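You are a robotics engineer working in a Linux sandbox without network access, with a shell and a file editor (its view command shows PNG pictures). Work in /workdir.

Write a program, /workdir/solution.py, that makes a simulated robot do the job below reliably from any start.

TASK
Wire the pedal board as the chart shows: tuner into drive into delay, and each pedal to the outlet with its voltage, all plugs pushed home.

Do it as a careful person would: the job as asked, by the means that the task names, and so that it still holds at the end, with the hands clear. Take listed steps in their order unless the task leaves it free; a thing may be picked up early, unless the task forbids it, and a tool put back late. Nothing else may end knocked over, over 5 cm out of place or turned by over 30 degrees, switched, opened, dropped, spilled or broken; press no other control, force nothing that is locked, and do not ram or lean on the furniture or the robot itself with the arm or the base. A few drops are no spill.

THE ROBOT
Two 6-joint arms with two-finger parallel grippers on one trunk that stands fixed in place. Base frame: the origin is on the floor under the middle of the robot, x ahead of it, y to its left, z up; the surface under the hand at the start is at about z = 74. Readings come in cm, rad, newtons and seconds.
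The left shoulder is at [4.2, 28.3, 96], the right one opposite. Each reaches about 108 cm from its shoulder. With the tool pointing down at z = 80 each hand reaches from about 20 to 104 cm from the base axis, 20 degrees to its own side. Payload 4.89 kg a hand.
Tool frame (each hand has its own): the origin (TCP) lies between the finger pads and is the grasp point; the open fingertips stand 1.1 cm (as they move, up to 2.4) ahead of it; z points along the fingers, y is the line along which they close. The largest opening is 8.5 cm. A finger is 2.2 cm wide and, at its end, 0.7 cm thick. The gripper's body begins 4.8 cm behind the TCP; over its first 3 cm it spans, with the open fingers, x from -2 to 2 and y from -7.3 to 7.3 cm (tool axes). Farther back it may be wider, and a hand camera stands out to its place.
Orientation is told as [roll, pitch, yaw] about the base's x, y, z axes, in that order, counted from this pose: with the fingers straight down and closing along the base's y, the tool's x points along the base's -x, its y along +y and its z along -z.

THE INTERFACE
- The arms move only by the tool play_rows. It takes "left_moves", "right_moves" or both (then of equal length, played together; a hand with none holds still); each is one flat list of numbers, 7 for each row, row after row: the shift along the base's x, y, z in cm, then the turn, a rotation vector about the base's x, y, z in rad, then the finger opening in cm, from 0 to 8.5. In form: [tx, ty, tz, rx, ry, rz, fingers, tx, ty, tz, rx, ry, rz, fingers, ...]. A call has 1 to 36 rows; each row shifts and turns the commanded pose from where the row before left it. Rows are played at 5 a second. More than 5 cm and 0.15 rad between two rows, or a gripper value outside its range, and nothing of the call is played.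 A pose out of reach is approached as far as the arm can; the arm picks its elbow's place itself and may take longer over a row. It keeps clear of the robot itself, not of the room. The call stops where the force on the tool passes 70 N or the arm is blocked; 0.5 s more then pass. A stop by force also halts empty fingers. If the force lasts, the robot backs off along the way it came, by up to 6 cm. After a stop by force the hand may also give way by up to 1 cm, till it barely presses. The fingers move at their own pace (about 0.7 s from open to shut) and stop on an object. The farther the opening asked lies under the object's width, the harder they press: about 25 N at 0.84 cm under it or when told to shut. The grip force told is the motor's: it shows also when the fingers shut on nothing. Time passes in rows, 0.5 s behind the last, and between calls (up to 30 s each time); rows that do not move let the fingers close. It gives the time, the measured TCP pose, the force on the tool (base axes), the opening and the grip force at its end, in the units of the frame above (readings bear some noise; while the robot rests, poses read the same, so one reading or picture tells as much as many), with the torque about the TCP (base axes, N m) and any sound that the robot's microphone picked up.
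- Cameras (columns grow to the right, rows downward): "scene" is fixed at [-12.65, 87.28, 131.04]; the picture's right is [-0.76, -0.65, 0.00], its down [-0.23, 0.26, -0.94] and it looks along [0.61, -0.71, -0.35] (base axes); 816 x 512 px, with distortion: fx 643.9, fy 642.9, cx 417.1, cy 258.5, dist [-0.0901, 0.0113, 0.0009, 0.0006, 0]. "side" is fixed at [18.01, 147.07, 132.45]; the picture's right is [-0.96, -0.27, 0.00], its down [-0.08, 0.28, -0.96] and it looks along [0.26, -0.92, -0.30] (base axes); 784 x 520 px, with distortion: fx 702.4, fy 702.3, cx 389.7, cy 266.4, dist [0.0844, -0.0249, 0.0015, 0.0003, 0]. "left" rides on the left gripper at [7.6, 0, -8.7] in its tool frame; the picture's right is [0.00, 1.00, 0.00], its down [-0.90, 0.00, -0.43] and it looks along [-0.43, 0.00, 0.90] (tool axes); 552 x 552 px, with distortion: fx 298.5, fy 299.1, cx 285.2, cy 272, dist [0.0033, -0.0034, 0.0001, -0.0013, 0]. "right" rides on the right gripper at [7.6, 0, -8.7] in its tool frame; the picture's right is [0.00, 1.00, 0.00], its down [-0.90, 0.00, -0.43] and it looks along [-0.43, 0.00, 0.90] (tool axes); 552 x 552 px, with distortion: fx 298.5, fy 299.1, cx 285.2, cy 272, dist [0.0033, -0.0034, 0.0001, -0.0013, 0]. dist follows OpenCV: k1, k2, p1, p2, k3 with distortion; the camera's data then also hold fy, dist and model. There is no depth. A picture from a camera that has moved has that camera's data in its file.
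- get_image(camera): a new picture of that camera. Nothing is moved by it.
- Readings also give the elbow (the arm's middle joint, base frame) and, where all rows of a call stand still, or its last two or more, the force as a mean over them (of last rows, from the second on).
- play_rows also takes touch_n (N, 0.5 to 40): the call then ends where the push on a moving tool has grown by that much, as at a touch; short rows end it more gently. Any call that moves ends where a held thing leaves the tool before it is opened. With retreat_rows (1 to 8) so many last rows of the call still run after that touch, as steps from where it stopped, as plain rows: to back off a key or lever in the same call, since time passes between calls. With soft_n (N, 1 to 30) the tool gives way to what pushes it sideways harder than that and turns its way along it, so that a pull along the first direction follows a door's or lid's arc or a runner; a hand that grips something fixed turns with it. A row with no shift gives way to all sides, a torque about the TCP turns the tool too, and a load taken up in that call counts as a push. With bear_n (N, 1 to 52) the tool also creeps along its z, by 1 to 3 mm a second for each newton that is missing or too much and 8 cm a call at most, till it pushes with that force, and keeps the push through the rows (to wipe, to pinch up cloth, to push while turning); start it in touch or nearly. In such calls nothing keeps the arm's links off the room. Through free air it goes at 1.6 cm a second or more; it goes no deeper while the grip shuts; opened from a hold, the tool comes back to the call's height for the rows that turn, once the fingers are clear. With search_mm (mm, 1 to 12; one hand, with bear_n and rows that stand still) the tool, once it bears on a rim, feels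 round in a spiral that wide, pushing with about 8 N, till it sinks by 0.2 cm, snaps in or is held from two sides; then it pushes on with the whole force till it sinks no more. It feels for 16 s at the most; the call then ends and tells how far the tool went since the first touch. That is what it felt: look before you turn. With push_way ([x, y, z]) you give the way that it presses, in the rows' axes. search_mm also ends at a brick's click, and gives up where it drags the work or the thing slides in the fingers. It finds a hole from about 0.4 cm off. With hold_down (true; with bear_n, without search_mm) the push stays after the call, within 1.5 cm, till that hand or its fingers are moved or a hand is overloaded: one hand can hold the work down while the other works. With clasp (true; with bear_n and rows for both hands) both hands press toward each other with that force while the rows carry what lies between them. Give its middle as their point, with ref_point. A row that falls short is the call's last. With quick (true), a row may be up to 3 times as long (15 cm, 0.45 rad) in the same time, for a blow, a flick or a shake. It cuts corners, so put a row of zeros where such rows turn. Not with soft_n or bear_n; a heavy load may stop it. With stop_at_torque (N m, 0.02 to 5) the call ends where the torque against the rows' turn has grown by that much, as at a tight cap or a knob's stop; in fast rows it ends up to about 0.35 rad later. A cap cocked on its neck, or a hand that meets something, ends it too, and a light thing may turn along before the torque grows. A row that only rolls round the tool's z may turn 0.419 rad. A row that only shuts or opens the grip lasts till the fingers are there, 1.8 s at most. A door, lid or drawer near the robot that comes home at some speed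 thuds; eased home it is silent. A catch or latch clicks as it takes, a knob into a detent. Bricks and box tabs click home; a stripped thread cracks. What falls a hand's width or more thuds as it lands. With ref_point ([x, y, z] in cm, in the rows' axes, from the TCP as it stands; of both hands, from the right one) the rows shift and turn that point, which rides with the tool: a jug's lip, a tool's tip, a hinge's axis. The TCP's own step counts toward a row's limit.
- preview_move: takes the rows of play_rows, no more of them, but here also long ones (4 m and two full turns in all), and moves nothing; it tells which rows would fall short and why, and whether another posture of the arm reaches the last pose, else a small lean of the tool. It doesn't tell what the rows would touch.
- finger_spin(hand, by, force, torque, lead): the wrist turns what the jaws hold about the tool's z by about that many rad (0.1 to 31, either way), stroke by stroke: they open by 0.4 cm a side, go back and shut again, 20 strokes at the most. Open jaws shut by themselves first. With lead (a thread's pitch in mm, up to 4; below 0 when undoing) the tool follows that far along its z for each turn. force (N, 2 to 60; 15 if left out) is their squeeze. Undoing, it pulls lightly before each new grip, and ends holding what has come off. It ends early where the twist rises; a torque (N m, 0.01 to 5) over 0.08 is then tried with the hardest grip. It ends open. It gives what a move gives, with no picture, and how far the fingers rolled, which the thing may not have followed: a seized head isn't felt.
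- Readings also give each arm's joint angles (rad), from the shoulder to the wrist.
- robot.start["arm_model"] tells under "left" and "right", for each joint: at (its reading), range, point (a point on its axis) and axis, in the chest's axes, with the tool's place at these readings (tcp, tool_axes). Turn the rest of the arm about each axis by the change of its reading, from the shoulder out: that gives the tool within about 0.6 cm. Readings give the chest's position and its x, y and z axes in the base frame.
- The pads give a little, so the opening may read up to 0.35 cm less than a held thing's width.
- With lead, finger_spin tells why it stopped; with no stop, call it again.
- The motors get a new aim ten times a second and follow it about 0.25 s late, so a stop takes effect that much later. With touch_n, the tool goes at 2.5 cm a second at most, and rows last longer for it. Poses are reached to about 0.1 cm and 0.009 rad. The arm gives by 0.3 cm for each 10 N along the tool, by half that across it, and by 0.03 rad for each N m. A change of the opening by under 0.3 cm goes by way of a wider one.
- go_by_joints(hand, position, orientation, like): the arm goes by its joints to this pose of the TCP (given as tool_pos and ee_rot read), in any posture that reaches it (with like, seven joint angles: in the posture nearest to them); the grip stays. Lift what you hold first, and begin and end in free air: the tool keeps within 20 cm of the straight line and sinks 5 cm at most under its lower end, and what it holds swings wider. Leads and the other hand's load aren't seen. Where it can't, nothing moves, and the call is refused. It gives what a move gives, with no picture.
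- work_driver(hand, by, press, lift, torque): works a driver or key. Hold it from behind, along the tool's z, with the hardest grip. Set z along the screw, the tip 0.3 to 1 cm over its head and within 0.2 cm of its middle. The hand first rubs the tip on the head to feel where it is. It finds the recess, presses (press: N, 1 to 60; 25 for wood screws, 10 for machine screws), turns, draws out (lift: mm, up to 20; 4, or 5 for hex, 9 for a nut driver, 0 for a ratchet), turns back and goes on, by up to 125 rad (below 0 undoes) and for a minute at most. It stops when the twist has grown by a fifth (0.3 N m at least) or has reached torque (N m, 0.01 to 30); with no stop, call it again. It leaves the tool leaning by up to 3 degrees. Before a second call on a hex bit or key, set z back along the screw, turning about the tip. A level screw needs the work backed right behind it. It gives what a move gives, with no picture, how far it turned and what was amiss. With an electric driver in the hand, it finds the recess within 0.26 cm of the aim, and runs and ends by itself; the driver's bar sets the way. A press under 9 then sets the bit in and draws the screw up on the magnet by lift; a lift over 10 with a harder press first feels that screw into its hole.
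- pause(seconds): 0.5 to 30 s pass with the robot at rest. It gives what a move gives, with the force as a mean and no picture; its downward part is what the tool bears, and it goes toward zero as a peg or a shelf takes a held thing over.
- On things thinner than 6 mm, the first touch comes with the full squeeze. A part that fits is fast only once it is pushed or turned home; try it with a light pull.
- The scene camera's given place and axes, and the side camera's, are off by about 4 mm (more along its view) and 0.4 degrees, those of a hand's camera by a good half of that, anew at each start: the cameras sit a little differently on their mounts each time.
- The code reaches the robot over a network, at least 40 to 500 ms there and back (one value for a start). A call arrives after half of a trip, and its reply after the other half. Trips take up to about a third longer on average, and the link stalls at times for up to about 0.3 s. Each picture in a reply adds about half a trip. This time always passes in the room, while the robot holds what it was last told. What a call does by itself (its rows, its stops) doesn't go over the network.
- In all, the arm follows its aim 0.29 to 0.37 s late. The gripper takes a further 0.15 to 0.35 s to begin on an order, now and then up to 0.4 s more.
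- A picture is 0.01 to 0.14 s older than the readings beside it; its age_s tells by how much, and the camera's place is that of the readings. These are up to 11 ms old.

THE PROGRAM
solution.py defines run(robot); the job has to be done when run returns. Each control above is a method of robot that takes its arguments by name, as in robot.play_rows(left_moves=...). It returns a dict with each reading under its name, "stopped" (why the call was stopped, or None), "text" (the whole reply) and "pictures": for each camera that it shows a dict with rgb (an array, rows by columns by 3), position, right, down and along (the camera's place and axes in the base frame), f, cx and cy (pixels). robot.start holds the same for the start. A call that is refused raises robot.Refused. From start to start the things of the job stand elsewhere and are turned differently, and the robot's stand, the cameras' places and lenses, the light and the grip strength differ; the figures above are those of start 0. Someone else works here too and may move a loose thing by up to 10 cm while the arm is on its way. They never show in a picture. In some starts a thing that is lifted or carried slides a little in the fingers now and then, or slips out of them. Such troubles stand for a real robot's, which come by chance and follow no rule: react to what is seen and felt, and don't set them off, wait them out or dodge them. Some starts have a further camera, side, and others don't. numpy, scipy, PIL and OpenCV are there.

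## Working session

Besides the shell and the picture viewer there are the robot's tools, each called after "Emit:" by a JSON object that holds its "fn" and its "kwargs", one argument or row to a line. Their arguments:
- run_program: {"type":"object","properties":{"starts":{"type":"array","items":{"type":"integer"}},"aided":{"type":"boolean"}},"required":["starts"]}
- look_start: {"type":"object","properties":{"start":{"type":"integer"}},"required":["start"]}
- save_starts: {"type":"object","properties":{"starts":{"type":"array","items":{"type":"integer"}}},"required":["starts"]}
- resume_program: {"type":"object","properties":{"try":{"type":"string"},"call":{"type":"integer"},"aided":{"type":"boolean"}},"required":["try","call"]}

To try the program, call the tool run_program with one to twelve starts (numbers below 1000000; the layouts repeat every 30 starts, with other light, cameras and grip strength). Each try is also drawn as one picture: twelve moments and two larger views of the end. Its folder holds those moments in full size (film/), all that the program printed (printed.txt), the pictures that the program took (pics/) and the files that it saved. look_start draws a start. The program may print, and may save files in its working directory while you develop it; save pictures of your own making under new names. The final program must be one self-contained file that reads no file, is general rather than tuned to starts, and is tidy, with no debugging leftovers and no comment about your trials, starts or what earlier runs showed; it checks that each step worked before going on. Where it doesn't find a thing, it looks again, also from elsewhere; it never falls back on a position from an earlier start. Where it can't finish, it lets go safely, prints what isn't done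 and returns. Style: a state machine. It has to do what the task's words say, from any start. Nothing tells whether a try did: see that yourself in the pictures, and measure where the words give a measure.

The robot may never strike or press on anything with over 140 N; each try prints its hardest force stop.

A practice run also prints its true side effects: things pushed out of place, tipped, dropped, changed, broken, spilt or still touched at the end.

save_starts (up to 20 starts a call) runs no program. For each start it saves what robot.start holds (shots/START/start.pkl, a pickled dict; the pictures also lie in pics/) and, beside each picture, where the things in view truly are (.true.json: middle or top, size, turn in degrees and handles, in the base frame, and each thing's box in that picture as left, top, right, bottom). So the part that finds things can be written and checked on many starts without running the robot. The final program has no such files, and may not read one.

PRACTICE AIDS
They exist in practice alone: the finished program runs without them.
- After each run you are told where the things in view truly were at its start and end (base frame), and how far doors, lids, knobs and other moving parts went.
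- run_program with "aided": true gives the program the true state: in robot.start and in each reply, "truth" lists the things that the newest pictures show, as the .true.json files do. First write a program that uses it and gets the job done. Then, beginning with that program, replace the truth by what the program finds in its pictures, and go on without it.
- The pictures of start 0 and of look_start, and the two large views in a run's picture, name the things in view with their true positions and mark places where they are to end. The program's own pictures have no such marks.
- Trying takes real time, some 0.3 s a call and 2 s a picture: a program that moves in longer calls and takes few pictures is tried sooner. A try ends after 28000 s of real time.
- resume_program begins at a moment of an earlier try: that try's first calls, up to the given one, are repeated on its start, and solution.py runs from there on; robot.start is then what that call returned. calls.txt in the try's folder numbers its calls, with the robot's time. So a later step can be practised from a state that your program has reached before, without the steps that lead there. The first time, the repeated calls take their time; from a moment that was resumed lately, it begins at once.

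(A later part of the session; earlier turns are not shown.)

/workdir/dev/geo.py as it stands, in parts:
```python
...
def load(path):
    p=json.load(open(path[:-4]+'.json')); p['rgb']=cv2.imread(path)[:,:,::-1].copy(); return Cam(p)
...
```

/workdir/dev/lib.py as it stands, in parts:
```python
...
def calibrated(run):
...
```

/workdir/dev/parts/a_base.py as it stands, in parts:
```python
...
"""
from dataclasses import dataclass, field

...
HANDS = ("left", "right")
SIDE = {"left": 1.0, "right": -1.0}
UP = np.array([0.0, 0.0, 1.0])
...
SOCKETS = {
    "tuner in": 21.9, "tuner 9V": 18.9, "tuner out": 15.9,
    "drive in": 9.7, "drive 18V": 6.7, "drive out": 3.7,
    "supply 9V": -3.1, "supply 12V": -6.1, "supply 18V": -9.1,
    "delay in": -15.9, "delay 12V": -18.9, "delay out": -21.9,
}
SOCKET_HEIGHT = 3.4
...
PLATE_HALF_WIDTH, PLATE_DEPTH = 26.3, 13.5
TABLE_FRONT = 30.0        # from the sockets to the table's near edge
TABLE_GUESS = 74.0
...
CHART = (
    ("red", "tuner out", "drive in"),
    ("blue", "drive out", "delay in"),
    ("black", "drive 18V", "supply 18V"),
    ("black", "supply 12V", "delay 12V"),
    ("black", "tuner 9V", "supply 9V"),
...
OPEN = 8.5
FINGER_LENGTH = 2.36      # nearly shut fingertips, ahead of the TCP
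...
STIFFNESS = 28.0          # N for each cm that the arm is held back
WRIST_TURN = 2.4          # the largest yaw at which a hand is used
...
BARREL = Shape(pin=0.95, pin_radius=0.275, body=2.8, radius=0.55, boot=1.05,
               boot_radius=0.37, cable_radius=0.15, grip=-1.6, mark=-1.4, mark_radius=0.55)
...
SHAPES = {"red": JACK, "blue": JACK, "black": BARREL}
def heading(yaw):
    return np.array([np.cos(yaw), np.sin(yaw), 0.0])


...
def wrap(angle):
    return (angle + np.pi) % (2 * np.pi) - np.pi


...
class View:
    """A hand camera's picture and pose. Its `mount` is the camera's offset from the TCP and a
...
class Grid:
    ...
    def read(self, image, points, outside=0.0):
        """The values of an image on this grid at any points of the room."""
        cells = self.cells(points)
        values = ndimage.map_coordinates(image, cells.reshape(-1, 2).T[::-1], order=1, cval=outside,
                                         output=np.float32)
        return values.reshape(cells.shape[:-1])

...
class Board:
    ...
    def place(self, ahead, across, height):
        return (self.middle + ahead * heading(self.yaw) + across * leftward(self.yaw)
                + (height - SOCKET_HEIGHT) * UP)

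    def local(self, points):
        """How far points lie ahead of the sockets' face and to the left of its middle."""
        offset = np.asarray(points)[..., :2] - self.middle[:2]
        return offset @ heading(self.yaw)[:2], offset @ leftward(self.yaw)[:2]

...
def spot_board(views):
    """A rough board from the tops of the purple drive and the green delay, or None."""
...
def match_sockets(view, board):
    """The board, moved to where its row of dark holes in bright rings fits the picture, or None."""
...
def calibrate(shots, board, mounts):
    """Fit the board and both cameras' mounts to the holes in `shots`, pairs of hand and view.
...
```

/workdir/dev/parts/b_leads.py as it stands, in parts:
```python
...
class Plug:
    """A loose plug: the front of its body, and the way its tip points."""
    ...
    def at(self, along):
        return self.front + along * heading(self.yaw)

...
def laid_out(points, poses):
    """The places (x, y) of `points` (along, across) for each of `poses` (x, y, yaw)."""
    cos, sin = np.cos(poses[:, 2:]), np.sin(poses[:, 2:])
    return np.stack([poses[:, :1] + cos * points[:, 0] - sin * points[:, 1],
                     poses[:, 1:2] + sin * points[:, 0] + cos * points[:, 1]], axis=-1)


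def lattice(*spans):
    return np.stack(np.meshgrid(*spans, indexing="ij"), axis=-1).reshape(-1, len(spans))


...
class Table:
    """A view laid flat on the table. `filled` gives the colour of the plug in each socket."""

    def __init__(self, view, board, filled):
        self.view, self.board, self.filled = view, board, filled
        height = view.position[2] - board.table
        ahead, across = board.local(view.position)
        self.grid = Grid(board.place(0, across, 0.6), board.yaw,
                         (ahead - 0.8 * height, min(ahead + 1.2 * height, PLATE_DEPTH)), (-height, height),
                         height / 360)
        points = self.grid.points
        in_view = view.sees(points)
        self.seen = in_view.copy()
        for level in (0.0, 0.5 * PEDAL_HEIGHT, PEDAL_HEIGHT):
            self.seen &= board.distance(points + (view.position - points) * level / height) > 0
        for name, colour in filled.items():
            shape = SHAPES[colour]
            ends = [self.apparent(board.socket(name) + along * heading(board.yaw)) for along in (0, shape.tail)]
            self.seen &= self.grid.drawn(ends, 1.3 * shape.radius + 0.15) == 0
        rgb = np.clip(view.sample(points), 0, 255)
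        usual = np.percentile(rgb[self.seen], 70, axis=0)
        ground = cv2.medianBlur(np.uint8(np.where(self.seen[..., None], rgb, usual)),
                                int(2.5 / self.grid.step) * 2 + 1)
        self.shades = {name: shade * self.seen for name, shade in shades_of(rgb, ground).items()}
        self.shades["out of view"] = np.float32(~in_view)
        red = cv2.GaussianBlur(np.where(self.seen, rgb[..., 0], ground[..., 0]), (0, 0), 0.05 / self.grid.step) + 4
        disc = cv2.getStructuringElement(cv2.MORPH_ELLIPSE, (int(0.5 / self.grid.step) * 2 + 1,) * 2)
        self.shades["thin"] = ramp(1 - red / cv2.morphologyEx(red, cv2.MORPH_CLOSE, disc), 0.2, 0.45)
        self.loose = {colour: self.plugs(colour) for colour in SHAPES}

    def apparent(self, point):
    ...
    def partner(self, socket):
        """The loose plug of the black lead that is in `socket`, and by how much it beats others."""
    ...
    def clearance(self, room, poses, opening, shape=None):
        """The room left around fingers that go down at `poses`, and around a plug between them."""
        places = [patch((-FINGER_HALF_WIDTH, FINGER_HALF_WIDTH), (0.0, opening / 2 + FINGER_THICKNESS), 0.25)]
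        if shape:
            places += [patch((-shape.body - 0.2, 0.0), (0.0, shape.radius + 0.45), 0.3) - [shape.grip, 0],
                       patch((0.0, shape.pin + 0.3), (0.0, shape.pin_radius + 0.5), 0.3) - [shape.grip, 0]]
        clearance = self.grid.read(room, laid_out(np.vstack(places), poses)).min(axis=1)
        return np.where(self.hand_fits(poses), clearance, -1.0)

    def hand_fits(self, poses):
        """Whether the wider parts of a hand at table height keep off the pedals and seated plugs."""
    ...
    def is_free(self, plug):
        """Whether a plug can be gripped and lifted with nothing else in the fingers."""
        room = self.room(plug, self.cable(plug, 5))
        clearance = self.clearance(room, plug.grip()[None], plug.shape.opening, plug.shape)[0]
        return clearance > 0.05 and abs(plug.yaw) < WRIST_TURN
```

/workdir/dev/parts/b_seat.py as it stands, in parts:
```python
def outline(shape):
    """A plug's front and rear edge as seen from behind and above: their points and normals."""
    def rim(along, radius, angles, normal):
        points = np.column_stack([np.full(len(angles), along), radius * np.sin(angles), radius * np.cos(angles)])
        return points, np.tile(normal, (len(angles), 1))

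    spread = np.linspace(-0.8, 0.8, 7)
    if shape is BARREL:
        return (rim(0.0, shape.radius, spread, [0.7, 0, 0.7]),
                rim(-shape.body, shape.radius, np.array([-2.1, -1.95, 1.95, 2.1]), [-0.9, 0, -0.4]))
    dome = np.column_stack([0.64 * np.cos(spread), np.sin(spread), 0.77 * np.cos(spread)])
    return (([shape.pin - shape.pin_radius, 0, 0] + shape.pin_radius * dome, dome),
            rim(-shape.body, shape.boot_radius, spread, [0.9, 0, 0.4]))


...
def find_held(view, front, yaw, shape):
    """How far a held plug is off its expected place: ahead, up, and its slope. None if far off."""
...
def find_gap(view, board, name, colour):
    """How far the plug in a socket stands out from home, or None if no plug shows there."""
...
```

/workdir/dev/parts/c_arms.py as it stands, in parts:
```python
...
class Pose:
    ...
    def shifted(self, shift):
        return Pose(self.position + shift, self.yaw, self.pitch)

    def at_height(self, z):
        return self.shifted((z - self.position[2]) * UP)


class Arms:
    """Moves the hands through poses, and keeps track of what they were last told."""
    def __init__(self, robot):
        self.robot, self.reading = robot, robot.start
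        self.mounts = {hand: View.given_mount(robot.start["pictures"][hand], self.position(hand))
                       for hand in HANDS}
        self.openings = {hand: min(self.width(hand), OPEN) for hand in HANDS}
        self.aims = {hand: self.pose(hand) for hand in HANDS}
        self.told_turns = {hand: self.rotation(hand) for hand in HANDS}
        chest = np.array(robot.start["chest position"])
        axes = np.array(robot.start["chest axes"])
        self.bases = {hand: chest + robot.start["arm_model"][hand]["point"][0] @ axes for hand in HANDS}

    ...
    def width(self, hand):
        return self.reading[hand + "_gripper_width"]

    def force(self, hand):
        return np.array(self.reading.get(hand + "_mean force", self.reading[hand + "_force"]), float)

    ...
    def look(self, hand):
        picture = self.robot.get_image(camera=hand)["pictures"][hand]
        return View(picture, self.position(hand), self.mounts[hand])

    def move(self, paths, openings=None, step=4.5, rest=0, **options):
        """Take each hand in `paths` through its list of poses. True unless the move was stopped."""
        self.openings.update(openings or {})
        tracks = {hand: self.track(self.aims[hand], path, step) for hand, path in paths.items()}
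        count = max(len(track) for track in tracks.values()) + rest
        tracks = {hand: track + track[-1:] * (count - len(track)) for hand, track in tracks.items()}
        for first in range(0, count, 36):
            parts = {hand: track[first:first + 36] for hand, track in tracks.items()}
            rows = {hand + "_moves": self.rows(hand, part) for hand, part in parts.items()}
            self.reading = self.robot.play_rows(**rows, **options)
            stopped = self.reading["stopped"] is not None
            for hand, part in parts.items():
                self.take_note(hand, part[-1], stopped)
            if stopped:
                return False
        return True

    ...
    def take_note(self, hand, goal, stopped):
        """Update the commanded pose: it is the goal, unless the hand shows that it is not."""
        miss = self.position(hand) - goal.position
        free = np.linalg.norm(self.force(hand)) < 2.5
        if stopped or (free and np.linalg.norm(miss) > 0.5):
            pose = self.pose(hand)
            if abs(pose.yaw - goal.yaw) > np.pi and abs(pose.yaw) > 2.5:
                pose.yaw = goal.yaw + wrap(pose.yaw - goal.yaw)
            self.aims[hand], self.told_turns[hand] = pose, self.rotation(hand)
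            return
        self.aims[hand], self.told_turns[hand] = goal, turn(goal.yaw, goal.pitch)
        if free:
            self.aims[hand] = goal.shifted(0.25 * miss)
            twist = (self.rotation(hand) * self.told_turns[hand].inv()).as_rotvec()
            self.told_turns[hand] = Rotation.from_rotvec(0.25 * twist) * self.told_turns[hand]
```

View /workdir/dev/m1.png

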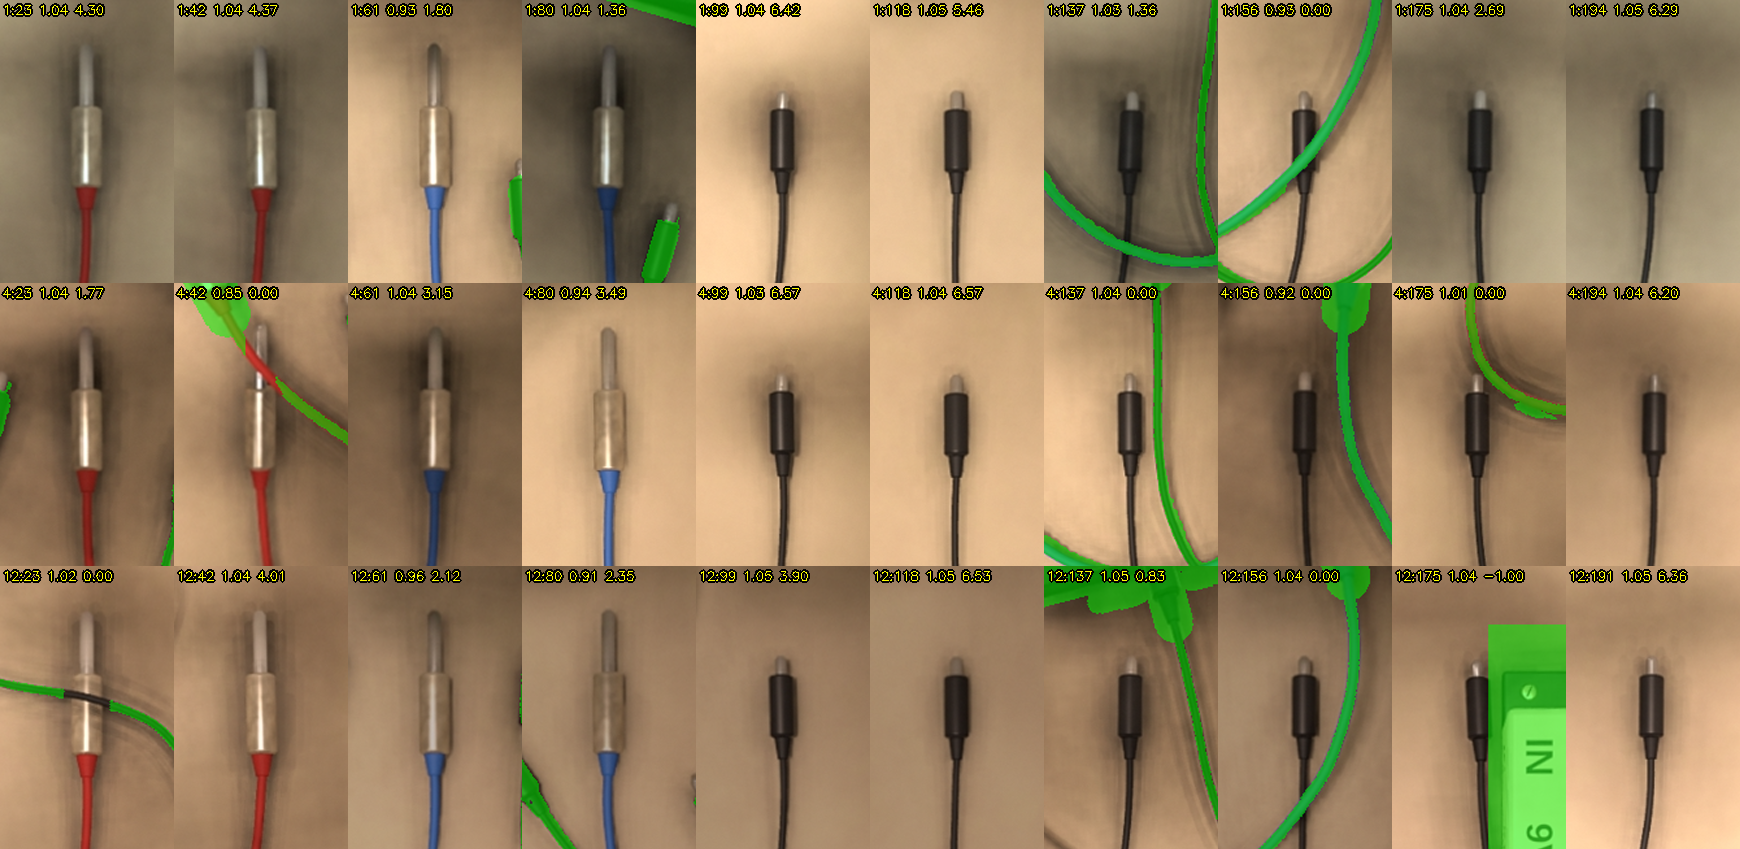

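```bash
cd /workdir; python3 - <<'E'
s=open('dev/parts/b_seat.py').read()
s=s.replace("rim(-shape.body, shape.radius, np.array","rim(0.06 - shape.body, shape.radius, np.array").replace("rim(-shape.body, shape.boot_radius","rim(0.15 - shape.body, shape.boot_radius")
open('dev/parts/b_seat.py','w').write(s)
s=open('dev/parts/b_leads.py').read()
s=s.replace('''        clearance = self.grid.read(room, laid_out(np.vstack(places), poses)).min(axis=1)
        return np.where(self.hand_fits(poses), clearance, -1.0)
''','''        rooms = self.grid.read(room, laid_out(np.vstack(places), poses))
        return np.where(self.hand_fits(poses), rooms.min(axis=1) - 2 * np.mean(rooms < 0.05, axis=1), -5.0)
''')
s=s.replace('''"""The room left around fingers that go down at `poses`, and around a plug between them."""''','''"""The room around fingers at `poses`, and around a plug between them; below 0, the overlap."""''')
open('dev/parts/b_leads.py','w').write(s)
s=open('dev/parts/c_arms.py').read()
s=s.replace('''        chest = np.array(''','''        self.astray = set()
        self.snapped = False
        chest = np.array(''')
s=s.replace('''        picture = self.robot.get_image(camera=hand)["pictures"][hand]
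        return View(picture, self.position(hand), self.mounts[hand])
''','''        reply = self.listen(self.robot.get_image(camera=hand))
        return View(reply["pictures"][hand], self.position(hand), self.mounts[hand])

    def listen(self, reply):
        self.snapped |= "snap" in str(reply.get("heard"))
        return reply
''')
s=s.replace("self.reading = self.robot.play_rows(**rows, **options)","self.reading = self.listen(self.robot.play_rows(**rows, **options))")
s=s.replace('''        if stopped or (free and np.linalg.norm(miss) > 0.5):
''','''        if stopped or (free and (hand in self.astray or np.linalg.norm(miss) > 0.5)):
            self.astray = self.astray | {hand} if stopped else self.astray - {hand}
''')
open('dev/parts/c_arms.py','w').write(s)
E
cat > dev/parts/d_job.py <<'E'


# ---------------------------------------------------------------------------------------------
# The job
# ---------------------------------------------------------------------------------------------

SURVEY_HEIGHT, INSPECT_HEIGHT, CARRY_HEIGHT = 28.0, 13.0, 8.0     # of the TCP, over the table
CABLE_OPENING = 1.2
LEASH = 27.0              # the farthest that a loose plug is taken from its lead's seated end
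MAX_TRIES, MAX_TOWS, MAX_PRESSES = 18, 3, 2


@dataclass
class Choice:
    """The plug to handle next and its socket; `sure` is 1 or more where no other look is needed."""
    plug: Plug
    socket: str
    sure: float
    table: Table
    partner: Plug = None


class Wiring:
    """The state machine: every state does one step, checks it, and returns the next state."""

    def __init__(self, robot):
        self.arms = Arms(robot)
        self.board = None
        self.hand = "left"
        self.filled = {}          # socket: the colour of the plug that is home in it
        self.tries, self.tows, self.presses, self.rechecks = Counter(), Counter(), Counter(), Counter()
        self.centres = {}         # lead: where along the board it was last seen
        self.mistakes = []        # places where a closer look showed no plug
        self.lead = self.choice = self.close = self.seat = self.drop = None

    def run(self):
        state = self.find_board
        while state:
            try:
                state = state()
            except self.arms.robot.Refused as refusal:
                print(f"A move was refused in {state.__name__}: {refusal}")
                state = None if state == self.finish else self.finish

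    # States: finding the board -----------------------------------------------------------------

    def find_board(self):
        for ahead, across, height in ((60, 20, 30), (50, 16, 38), (68, 30, 34)):
            self.arms.move({hand: [Pose(np.array([ahead, SIDE[hand] * across, TABLE_GUESS + height]))]
                            for hand in HANDS}, dict.fromkeys(HANDS, OPEN))
            self.board = spot_board([self.arms.look(hand) for hand in HANDS])
            if self.board:
                return self.find_sockets
        print("The pedal board was not found.")
        return self.finish

    def find_sockets(self):
        for hand, distance, height in (("left", 9, 12), ("right", 9, 12), ("left", 6, 12), ("right", 13, 13)):
            self.bring(hand, Pose(self.board.place(-distance, SIDE[hand] * 13, height), self.board.yaw, -0.7))
            board = match_sockets(self.arms.look(hand), self.board)
            if board:
                self.board = board
                return self.measure_sockets
        print("The sockets were not found.")
        return self.finish

    def measure_sockets(self):
        shots, given = [], self.arms.mounts
        for across in (13, 9):
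            for hand in sorted(HANDS, key=lambda hand: hand != self.hand):
                for distance, height, yaw, pitch in ((9, 12, 0, -0.7), (1, 10.5, 0.8, -0.4), (1, 10.5, -0.8, -0.4),
                                                     (1, 10.5, 0, 0)):
                    yaw += self.board.yaw
                    position = self.board.place(0, SIDE[hand] * across, height) - distance * heading(yaw)
                    self.bring(hand, Pose(position, yaw, pitch))
                    shots.append((hand, self.arms.look(hand)))
            board, mounts, good = calibrate(shots, self.board, given)
            if min(good.values()) >= 3:
                self.board, self.arms.mounts = board, mounts
                return self.choose
        print("The sockets could not be measured.")
        return self.finish

    # States: one plug --------------------------------------------------------------------------

    def choose(self):
        """Survey the table for the next plug of the first lead that isn't done."""
        leads = [lead for lead in CHART if self.empty(lead) and self.tries[lead] < MAX_TRIES]
        if not leads:
            return self.check
        self.lead, self.choice = leads[0], None
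        self.tries[self.lead] += 1
        middle = np.mean([SOCKETS[name] for name in self.lead[1:]])
        centre, outward = self.centres.get(self.lead, middle), np.sign(middle)
        lookouts = ((-15, 0, 0), (-15, 18, 0), (-21, -4, 5), (-15, -18, 0), (-10, 34, 2), (-10, -34, 2), (-9, 8, -3))
        for count, (ahead, aside, higher) in enumerate(lookouts, 1):
            across = float(np.clip(centre + outward * aside, -42, 42))
            hand = self.hand if SIDE[self.hand] * across > -8 else other_hand(self.hand)
            self.bring(hand, Pose(self.board.place(ahead, across, SURVEY_HEIGHT + higher), self.board.yaw))
            table = Table(self.arms.look(hand), self.board, self.filled, self.mistakes)
            choice = self.first_plug(table) if len(self.empty(self.lead)) == 2 else self.second_plug(table)
            if choice and (not self.choice or choice.sure > self.choice.sure):
                self.choice, self.centres[self.lead] = choice, across
            if self.choice and (self.choice.sure >= 1 or count >= 4 and self.choice.sure > 0):
                break
        if self.choice:
            return self.inspect
        print(f"No plug was found for {' and '.join(self.empty(self.lead))}.")
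        self.tries[self.lead] += MAX_TRIES // 3
        self.mistakes = []
        return self.choose

    def inspect(self):
        """Look at the chosen plug from close by: is it there, and does it lie free?"""
        plug, socket = self.choice.plug, self.choice.socket
        yaw = plug.yaw if abs(plug.yaw) < WRIST_TURN else wrap(plug.yaw + np.pi)
        self.bring(self.best_hand(plug, socket), self.over([*plug.at(plug.shape.grip + 2)[:2], yaw], INSPECT_HEIGHT))
        self.close = Table(self.arms.look(self.hand), self.board, self.filled)
        mark = plug.at(plug.shape.mark)
        near = [seen for seen in self.close.loose[plug.colour] if np.linalg.norm(seen.at(plug.shape.mark) - mark) < 2.5]
        if near:
            self.choice.plug = plug = min(near, key=lambda seen: plug.distance(seen.at(plug.shape.mark)) - 4 * seen.score)
            if plug.score > 0.75 and self.close.is_free(plug):
                return self.grasp
            if self.tows[socket] < MAX_TOWS:
                return self.tow
            if abs(plug.yaw) < WRIST_TURN and self.close.hand_fits(plug.grip()[None])[0]:
                self.tows[socket] -= 2
                return self.grasp
            return self.tow
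        self.mistakes.append(mark)
        return self.choose

    def tow(self):
        """Take a hemmed-in plug by its cable and slide it to a free place."""
        table, plug = self.close, self.choice.plug
        self.tows[self.choice.socket] += 1
        cable = table.cable(plug, 10)
        room = table.room(plug, cable)
        holds = cable[2:16] + [0, 0, np.pi]
        merit = np.minimum(table.clearance(room, holds, CABLE_OPENING), 0.4) - 0.012 * np.arange(len(holds))
        hold = holds[np.argmax(merit)]
        hold[2] = wrap(hold[2]) if abs(wrap(hold[2])) < 1.8 else wrap(hold[2] + np.pi)

        moves = lattice(np.arange(-8.0, 9), np.arange(-8.0, 9), np.arange(-3, 4) * 0.35)
        lever = plug.grip()[None, :2] - hold[:2]
        grips = np.column_stack([laid_out(lever, moves + [*hold[:2], 0])[:, 0], wrap(plug.yaw + moves[:, 2])])
        ploughed = sum(np.minimum(table.clearance(room, hold + part * moves, 0.4), 0) for part in (0.25, 0.5, 0.75, 1))
        merit = (self.spot_merit(table, room, grips) + 2 * ploughed - 0.1 * np.linalg.norm(moves[:, :2], axis=1)
                 - 0.6 * np.abs(moves[:, 2]) - 0.08 * np.maximum(moves[:, :2] @ heading(plug.yaw)[:2], 0)
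                 - 9 * (np.abs(hold[2] + moves[:, 2]) > WRIST_TURN))
        goal = hold + moves[np.argmax(merit)]
        if self.lower(hold, CABLE_OPENING, 0.03) and 0.12 < self.arms.grip(self.hand, 0) < 1.0:
            self.arms.move({self.hand: [self.over(pose, FINGER_LENGTH + 0.25) for pose in (hold, goal)]}, step=0.8)
        self.let_go(CABLE_OPENING + 0.3)
        return self.choose

    def grasp(self):
        plug = self.choice.plug
        if self.lower(plug.grip(), plug.shape.opening, 0.12):
            self.arms.grip(self.hand, 0)
            if self.holds_plug():
                self.drop = self.arms.position(self.hand)[2] - plug.front[2]
                return self.carry
        self.let_go(plug.shape.opening)
        return self.choose

    def carry(self):
        """Bring the plug in line with its socket, and see how it sits in the fingers."""
        arms, hand, shape = self.arms, self.hand, self.choice.plug.shape
        path = [arms.aims[hand].at_height(self.board.table + CARRY_HEIGHT)]
        ahead, across = self.board.local(path[0].position)
        if ahead > -6 and abs(across) > PLATE_HALF_WIDTH - 2:
            path.append(path[0].shifted((-9 - ahead) * heading(self.board.yaw)))
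        in_reach = self.reach(hand, self.choice.socket) > 0.7
        if in_reach:
            back = 10.5 if shape is BARREL else 14.5
            path.append(Pose(self.board.place(-back, SOCKETS[self.choice.socket], CARRY_HEIGHT), self.board.yaw))
        arrived = arms.move({hand: path}, step=2.0, rest=1)
        if not arrived and arms.grip(hand, 0) < 0.12 or arms.width(hand) < 0.12:
            self.let_go(shape.opening)
            return self.choose
        if not (arrived and in_reach and self.holds_plug() and np.linalg.norm(arms.force(hand)) < 8):
            return self.set_down
        front = arms.position(hand) - shape.grip * heading(self.board.yaw) - self.drop * UP
        self.seat = find_held(arms.look(hand), front, self.board.yaw, shape)
        return self.set_down if self.seat is None else self.insert

    def insert(self):
        """Feel for the hole with the tip, then push the plug home."""
        arms, hand, shape = self.arms, self.hand, self.choice.plug.shape
        arms.snapped = False
        _, up, slope = self.seat
        tip = up + slope * (shape.pin - shape.grip)
        way = [self.at_socket(-1.3, tip).at_height(self.board.table + CARRY_HEIGHT)]
        for offset in (0.0, 0.3, -0.3, 0.6, -0.6):
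            if not arms.move({hand: way + [self.at_socket(-1.3 if offset == 0 else -0.5, tip + offset)]}, step=2.0):
                break
            arms.move({hand: [self.at_socket(0.5, tip + offset)]}, step=0.4, rest=2)
            if not self.holds_plug():
                break
            if self.push() < 9:
                self.push_home(up + offset)
                if arms.snapped or self.depth() > 0.6 * shape.pin:
                    return self.release
            way = [self.at_socket(-0.6, tip + offset)]
        self.withdraw()
        return self.set_down

    def release(self):
        """Let go of the plug in its socket; it is home if it snapped in."""
        arms, hand, socket = self.arms, self.hand, self.choice.socket
        eased = arms.aims[hand].position + (0.1 + (arms.position(hand) - arms.aims[hand].position)
                                            @ heading(self.board.yaw)) * heading(self.board.yaw)
        arms.move({hand: [Pose(eased, self.board.yaw)]})
        self.let_go(self.choice.plug.shape.opening + 0.1)
        if not arms.snapped:
            return self.verify
        self.filled[socket] = self.choice.plug.colour
        if self.choice.partner:
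            self.centres[self.lead] = (SOCKETS[socket] + self.board.local(self.choice.partner.front)[1]) / 2
        print(f"{socket}: home")
        return self.choose

    def verify(self):
        """See how deep a plug is in that gave no snap."""
        plug, socket = self.choice.plug, self.choice.socket
        gap = self.gaps([socket])[socket]
        if gap is None:
            return self.choose
        if gap < 0.12 and self.presses[socket]:
            self.filled[socket] = plug.colour
            print(f"{socket}: home")
            return self.choose
        plug.front, plug.yaw = self.board.socket(socket) - gap * heading(self.board.yaw), self.board.yaw
        return self.press

    def press(self):
        """Grip a plug anew in its socket and push it home; if that keeps failing, take it out."""
        arms, plug, socket = self.arms, self.choice.plug, self.choice.socket
        self.presses[socket] += 1
        self.tries[self.lead] += 1
        self.seat, self.drop, arms.snapped = np.zeros(3), FINGER_LENGTH - plug.shape.radius, False
        self.bring(max(HANDS, key=lambda hand: self.reach(hand, socket)), self.over(plug.grip(), INSPECT_HEIGHT))
        if self.lower(plug.grip(), plug.shape.opening, SOCKET_HEIGHT - plug.shape.radius):
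            arms.grip(self.hand, 0)
            if self.presses[socket] > MAX_PRESSES and self.holds_plug():
                self.presses[socket] = 0
                self.withdraw()
                return self.set_down
            self.push_home(0.0)
        if self.tries[self.lead] < MAX_TRIES:
            return self.release
        self.let_go(plug.shape.opening)
        return self.choose

    def set_down(self):
        """Lay the held plug on a free place in front of its socket, to be gripped anew."""
        table, plug, socket = self.choice.table, self.choice.plug, self.choice.socket
        spots = lattice(np.arange(-22.0, -7), SOCKETS[socket] + np.arange(-24.0, 25), [0.0])
        places = self.board.place(spots[:, :1], spots[:, 1:2], 0.0)
        grips = np.column_stack([places[:, :2], np.full(len(places), self.board.yaw)])
        inserter = max(HANDS, key=lambda hand: self.reach(hand, socket))
        merit = (self.spot_merit(table, table.room(plug, table.cable(plug, 15)), grips)
                 - 0.08 * np.hypot(spots[:, 0] + 11, spots[:, 1] - SOCKETS[socket])
                 - [9 * (self.arms.slack(inserter, self.over(grip, CARRY_HEIGHT)) < 2) for grip in grips])
        grip = grips[np.argmax(merit)]
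        self.arms.move({self.hand: [self.arms.aims[self.hand].at_height(self.board.table + CARRY_HEIGHT),
                                    self.over(grip, CARRY_HEIGHT), self.over(grip, FINGER_LENGTH + 2)]}, step=2.0)
        self.arms.move({self.hand: [self.over(grip, FINGER_LENGTH + 0.15)]}, step=0.5, touch_n=10)
        self.let_go(plug.shape.opening + 0.4)
        self.centres[self.lead] = (SOCKETS[socket] + self.board.local(grip)[1]) / 2
        return self.choose

    # States: the end ---------------------------------------------------------------------------

    def check(self):
        """Look at all seated plugs once more, and go back to any that is out or not home."""
        for socket, gap in self.gaps(self.filled).items():
            if (gap is None or gap > 0.17) and not self.rechecks[socket]:
                self.rechecks[socket] += 1
                self.lead = next(lead for lead in CHART if socket in lead)
                plug = Plug(self.filled.pop(socket), self.board.socket(socket), self.board.yaw)
                self.choice = Choice(plug, socket, 1.0, self.choice.table if self.choice else None)
                return self.verify
        return self.finish

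    def finish(self):
        """Let go of whatever is held, move both hands clear, and tell what isn't done."""
        if self.board:
            if 0.12 < self.arms.width(self.hand) and self.arms.openings[self.hand] == 0:
                self.let_go(2.2)
            self.arms.move({hand: [self.park(hand)] for hand in HANDS}, dict.fromkeys(HANDS, OPEN))
        missing = [name for lead in CHART for name in self.empty(lead)]
        print("Not done: no plug is home in " + ", ".join(missing) + "." if missing else "All ten plugs are home.")

    # Choosing ----------------------------------------------------------------------------------

    def empty(self, lead):
        return [name for name in lead[1:] if name not in self.filled]

    def first_plug(self, table):
        """Of the nearest lead, a free plug whose cable will not come to lie over the other one."""
        colour, *sockets = self.lead
        plugs = [plug for plug in table.loose[colour] if plug.score > 0.72]

        def across(plug):
            return self.board.local(plug.front)[1]

        def offset(some):
            return abs(np.mean([across(plug) for plug in some]) - np.mean([SOCKETS[name] for name in sockets]))

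        leads = table.leads(colour)
        if not leads:
            if not plugs:
                return None
            plug = min(plugs, key=lambda plug: offset([plug]))
            return Choice(plug, min(sockets, key=lambda name: abs(SOCKETS[name] - across(plug))), 0.3, table)
        pair = min(leads, key=offset)
        paired = [plug for lead in leads for plug in lead]
        nearer = any(offset([plug]) < offset(pair) for plug in plugs if not any(plug is other for other in paired))
        sure = 0.6 if nearer or min(plug.score for plug in pair) < 0.65 else 1.0
        options = [Choice(pair[index], sockets[index], sure, table, pair[1 - index]) for index in (0, 1)]
        return max(options, key=lambda option: min(abs(across(option.partner) - SOCKETS[option.socket]), 30)
                   + 12 * table.is_free(option.plug))

    def second_plug(self, table):
        colour, socket = self.lead[0], self.empty(self.lead)[0]
        if colour == "black":
            plug, margin = table.partner(next(name for name in self.lead[1:] if name != socket))
            return plug and Choice(plug, socket, margin / 0.12, table)
        return Choice(table.loose[colour][0], socket, table.loose[colour][0].score / 0.7, table) if table.loose[colour] else None

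    def reach(self, hand, socket):
        """How much farther the arm could stretch when it puts a plug into this socket."""
        return min(self.arms.slack(hand, Pose(self.board.place(ahead, SOCKETS[socket], height)))
                   for ahead, height in ((-0.8, SOCKET_HEIGHT + 2), (-2.0, CARRY_HEIGHT)))

    def best_hand(self, plug, socket):
        def merit(hand):
            to_plug = self.arms.slack(hand, self.over(plug.grip(), CARRY_HEIGHT))
            slack = min(to_plug, self.reach(hand, socket))
            return slack + 6 * (hand == self.hand and slack > 4) - 50 * (to_plug < 0.7)

        return max(HANDS, key=merit)

    def spot_merit(self, table, room, grips):
        """How good a place each of `grips` is for the chosen plug: free, in reach, and facing ahead."""
        shape = self.choice.plug.shape
        merit = 3 * np.minimum(table.clearance(room, grips, shape.opening, shape), 0.9)
        merit -= 2 * np.maximum(np.abs(grips[:, 2]) - 1.6, 0)
        merit -= np.maximum(5 - TABLE_FRONT - self.board.local(grips)[0], 0)
        merit -= [9 * (self.arms.slack(self.hand, self.over(grip, CARRY_HEIGHT)) < 1.5) for grip in grips]
        for name in self.lead[1:]:
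            if name in self.filled:
                tail = self.board.socket(name) + shape.tail * heading(self.board.yaw)
                merit -= 0.5 * np.maximum(np.linalg.norm(grips[:, :2] - tail[:2], axis=1) - LEASH, 0)
        return merit

    # Moving ------------------------------------------------------------------------------------

    def over(self, pose, height):
        """The hand over a place (x, y, yaw), with its TCP at a height over the table."""
        return Pose(np.array([pose[0], pose[1], self.board.table + height]), pose[2])

    def park(self, hand):
        return Pose(self.board.place(-20, SIDE[hand] * 44, SURVEY_HEIGHT), self.board.yaw)

    def bring(self, hand, pose):
        """Take an open hand to a pose, and the other one out of its way."""
        idle, self.hand = other_hand(hand), hand
        paths = {hand: [pose]}
        if np.linalg.norm(self.arms.position(idle) - self.park(idle).position) > 4:
            paths[idle] = [self.park(idle)]
        if not self.arms.move(paths, {hand: OPEN}) and idle in paths:
            self.arms.move({idle: paths[idle]})
            self.arms.move({hand: [pose]})

    def lower(self, pose, opening, height):
        """Go down until the fingertips are at a height over the table. True unless they are blocked."""
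        arms, hand = self.arms, self.hand
        arms.move({hand: [self.over(pose, CARRY_HEIGHT + 1)] * 3}, {hand: opening})
        return (arms.move({hand: [self.over(pose, FINGER_LENGTH + height + 1.9)]}, step=2.5)
                and arms.move({hand: [self.over(pose, FINGER_LENGTH + height)]}, step=0.5, rest=2)
                and arms.force(hand)[2] < 14)

    def let_go(self, opening):
        self.arms.grip(self.hand, opening)
        self.arms.move({self.hand: [self.arms.aims[self.hand].at_height(self.board.table + CARRY_HEIGHT + 2)]}, step=2.5)
        self.mistakes = []

    def holds_plug(self):
        return -0.2 < self.arms.width(self.hand) - 2 * self.choice.plug.shape.radius < 0.14

    def at_socket(self, depth, up):
        """The hand's pose with the tip `depth` inside the socket, for a plug that sits `up` high."""
        shape = self.choice.plug.shape
        along = depth - shape.pin + shape.grip - self.seat[0]
        return Pose(self.board.socket(self.choice.socket) + along * heading(self.board.yaw) + (self.drop - up) * UP,
                    self.board.yaw)

    def depth(self):
        return (self.arms.position(self.hand) - self.at_socket(0.0, 0.0).position) @ heading(self.board.yaw)

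    def push(self):
        return -self.arms.force(self.hand) @ heading(self.board.yaw)

    def push_home(self, up):
        """Push until the plug snaps in or the force is well over what that takes."""
        arms, hand = self.arms, self.hand
        arms.move({hand: [self.at_socket(self.choice.plug.shape.pin + 0.7, up)]}, step=0.35, rest=2, touch_n=22)
        for _ in range(4):
            if arms.snapped or self.push() > 25:
                break
            arms.move({hand: [arms.aims[hand].shifted(0.3 * heading(self.board.yaw))]}, rest=2)

    def withdraw(self):
        aim = self.arms.aims[self.hand]
        self.arms.move({self.hand: [aim.shifted((-1.5 - max(self.depth(), 0) - self.push() / STIFFNESS)
                                                * heading(self.board.yaw))]}, step=0.6)

    def gaps(self, sockets):
        """How far the plug in each of these sockets stands out; None where two looks show none."""
        colours = {name: lead[0] for lead in CHART for name in lead[1:]}
        gaps = dict.fromkeys(sockets)
        for ahead, aside in ((-1.0, 4.0), (-4.0, -1.0)):
            waiting = sorted((name for name in gaps if gaps[name] is None or gaps[name] > 0.17), key=SOCKETS.get)
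            while waiting:
                across = SOCKETS[waiting[0]] + aside
                pose = Pose(self.board.place(ahead, across, INSPECT_HEIGHT - 1), self.board.yaw)
                self.bring(max(HANDS, key=lambda hand: self.arms.slack(hand, pose) + 3 * (hand == self.hand)), pose)
                view = self.arms.look(self.hand)
                while waiting and SOCKETS[waiting[0]] < across + 7:
                    name = waiting.pop(0)
                    seen = [gap for gap in (gaps[name], find_gap(view, self.board, name, colours[name])) if gap is not None]
                    gaps[name] = min(seen, default=None)
        return gaps


def other_hand(hand):
    return HANDS[1 - HANDS.index(hand)]


def run(robot):
    Wiring(robot).run()
E
python3 - <<'E'
s=open('/workdir/dev/parts/b_leads.py').read()
s=s.replace("def __init__(self, view, board, filled):","def __init__(self, view, board, filled, mistakes=()):")
s=s.replace('''        self.loose = {colour: self.plugs(colour) for colour in SHAPES}
''','''        self.loose = {colour: [plug for plug in self.plugs(colour)
                               if all(np.linalg.norm(plug.at(plug.shape.mark) - place) > 1.5 for place in mistakes)]
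                      for colour in SHAPES}
''')
open('/workdir/dev/parts/b_leads.py','w').write(s)
s=open('/workdir/dev/parts/a_base.py').read()
s=s.replace("from dataclasses import dataclass, field","from collections import Counter\nfrom dataclasses import dataclass")
open('/workdir/dev/parts/a_base.py','w').write(s)
E
mv dev/parts/x_aided.py dev/x_aided_old.py
cat > dev/x_dev.py <<'E'


# ---- development wrapper ----
class Spy:
    def __init__(s,r): s.r=r; s.start=r.start; s.log=[]; s.Refused=r.Refused; s.state=''; s.t=0; s.out=open('trace.txt','w')
    def play_rows(s,**k):
        o=s.r.play_rows(**k); s.t=o['time_s']; s.log.append(dict({a:b for a,b in o.items() if a!='pictures'},state=s.state,args=k))
        hs=[h for h in HANDS if h+'_moves' in k]
        s.out.write(f"   {len(s.log)} "+' | '.join(f"{h[0]} {o[h+'_tool_pos']} {o[h+'_ee_rot'][2]:.2f} F{o.get(h+'_mean force',o[h+'_force'])} w{o[h+'_gripper_width']}" for h in hs)+f" {o.get('heard','')} {o['stopped'] or ''}\n"); s.out.flush()
        return o
    def get_image(s,**k):
        o=s.r.get_image(**k); s.log.append(dict(o,camera=k['camera'],state=s.state)); s.out.write(f"   {len(s.log)} pic {k['camera']} {o.get('heard','')}\n"); return o
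def run(robot):
    import pickle,traceback
    robot=Spy(robot); W=Wiring(robot); seq=[]
    def spied(name):
        f=getattr(W,name)
        def g():
            robot.state=name; c=W.choice
            info=f"{c.socket} {c.plug.colour} {np.round(c.plug.front[:2],1)} yaw {c.plug.yaw:.2f} sc {c.plug.score:.2f} sure {c.sure:.1f}" if c and name not in('choose','check','finish') else ''
            if name=='insert': info+=f" seat {np.round(W.seat,2)} drop {W.drop:.2f}"
            robot.out.write(f"{name} t={robot.t} {info}\n"); seq.append(name); return f()
        g.__name__=name; setattr(W,name,g)
    for n in 'find_board find_sockets measure_sockets choose inspect tow grasp carry insert release verify press set_down check finish'.split(): spied(n)
    import builtins; P=builtins.print
    globals()['print']=lambda *a: (robot.out.write('## '+' '.join(map(str,a))+'\n'), None if str(a[0]).endswith(': home') else P(*a))
    try: W.run()
    except Exception: P(traceback.format_exc()[-900:])
    finally:
        P(robot.t,dict(Counter(n for n in seq if n in('choose','tow','grasp','insert','verify','press','set_down'))))
        pickle.dump(robot.log,open('log.pkl','wb'))
        if W.board: pickle.dump((W.board.middle,W.board.yaw,W.arms.mounts),open('cal.pkl','wb'))
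        robot.out.close()
E
cat > dev/build.sh <<'E'
#!/bin/bash
cd /workdir; cat dev/parts/[a-w]_*.py > solution.py; [ "$1" = final ] || cat dev/x_dev.py >> solution.py; python3 -c "import ast;ast.parse(open('solution.py').read())"; wc -l solution.py
E
chmod +x dev/build.sh; dev/build.sh; python3 -m pyflakes solution.py 2>/dev/null | head
python3 - <<'E'
# dry run of the states against a fake robot that replays logged pictures
import sys; sys.path.insert(0,'/workdir/dev')
from lib import *
import time
V,b=calibrated('004_start12'); st=pickle.load(open('/workdir/shots/12/start.pkl','rb'))
class R:
    start=st; Refused=KeyError
    def play_rows(s,**k): return dict(V[12]['reading'],left_gripper_width=0.4)
W=Wiring(R()); W.board=b; W.lead=CHART[0]
v=[v for v in V if v['n']==21][0]; t=time.time(); tb=Table(v['view'],b,{}); c=W.first_plug(tb); print(c.plug,c.socket,c.sure,time.time()-t)
v=[v for v in V if v['n']==23][0]; W.close=Table(v['view'],b,{}); c.plug=[p for p in W.close.loose['red'] if p.front[1]>13][0]; W.choice=c
W.over0=W.over; W.lower=lambda p,o,h:(print('lower',p),True)[1]
mv=W.arms.move; W.arms.move=lambda p,*a,**k:(print(p),True)[1]; W.arms.grip=lambda *a:0.4
t=time.time(); print(c.plug); W.tow(); print(time.time()-t); W.set_down(); print(time.time()-t)
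v=[v for v in V if v['n']==116][0]; W.filled={'tuner out':'red','drive in':'red','drive out':'blue','delay in':'blue','supply 12V':'black'}; W.lead=CHART[3]; tb=Table(v['view'],b,W.filled); c=W.second_plug(tb); print(c.plug,c.sure)
W.lead=CHART[2]; c=W.first_plug(tb); print(c.plug,c.socket,c.sure,W.best_hand(c.plug,c.socket))
E
```

```text
1270 solution.py
Plug(colour='red', front=array([63.41057017,  7.89511542, 74.69605022]), yaw=np.float64(-0.4676990816987212), score=0.9224807024002075) drive in 1.0 6.779049873352051
Plug(colour='red', front=array([67.77988193, 16.51965187, 74.69605022]), yaw=np.float64(-0.4676990816987212), score=1.0183881521224976)
lower [62.33497325 19.26973721 -0.46769908]
{'left': [Pose(position=array([62.33497325, 19.26973721, 76.61605022]), yaw=np.float64(-0.4676990816987221), pitch=0.0), Pose(position=array([62.33497325, 19.26973721, 76.61605022]), yaw=np.float64(0.5823009183012777), pitch=0.0)]}
{'left': [Pose(position=array([70.84      , 33.76      , 84.00605022]), yaw=0.0, pitch=0.0)]}
0.8973534107208252
{'left': [Pose(position=array([70.84      , 33.76      , 82.00605022]), yaw=0.0, pitch=0.0), Pose(position=array([66.45699058,  6.77546113, 82.00605022]), yaw=np.float64(-0.00027492174832408154), pitch=0.0), Pose(position=array([66.45699058,  6.77546113, 78.36605022]), yaw=np.float64(-0.00027492174832408154), pitch=0.0)]}
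{'left': [Pose(position=array([66.45699058,  6.77546113, 76.51605022]), yaw=np.float64(-0.00027492174832408154), pitch=0.0)]}
{'left': [Pose(position=array([70.84      , 33.76      , 84.00605022]), yaw=0.0, pitch=0.0)]}
1.0485765933990479
Plug(colour='black', front=array([ 56.39598294, -30.48607214,  74.55605022]), yaw=np.float64(-1.2530972450961704), score=1.0379523038864136) 1.1915476927106743
Plug(colour='black', front=array([71.8139132 , -6.94419876, 74.55605022]), yaw=np.float64(-0.16634954084935893), score=0.7935377955436707) drive 18V 1.0 left
```

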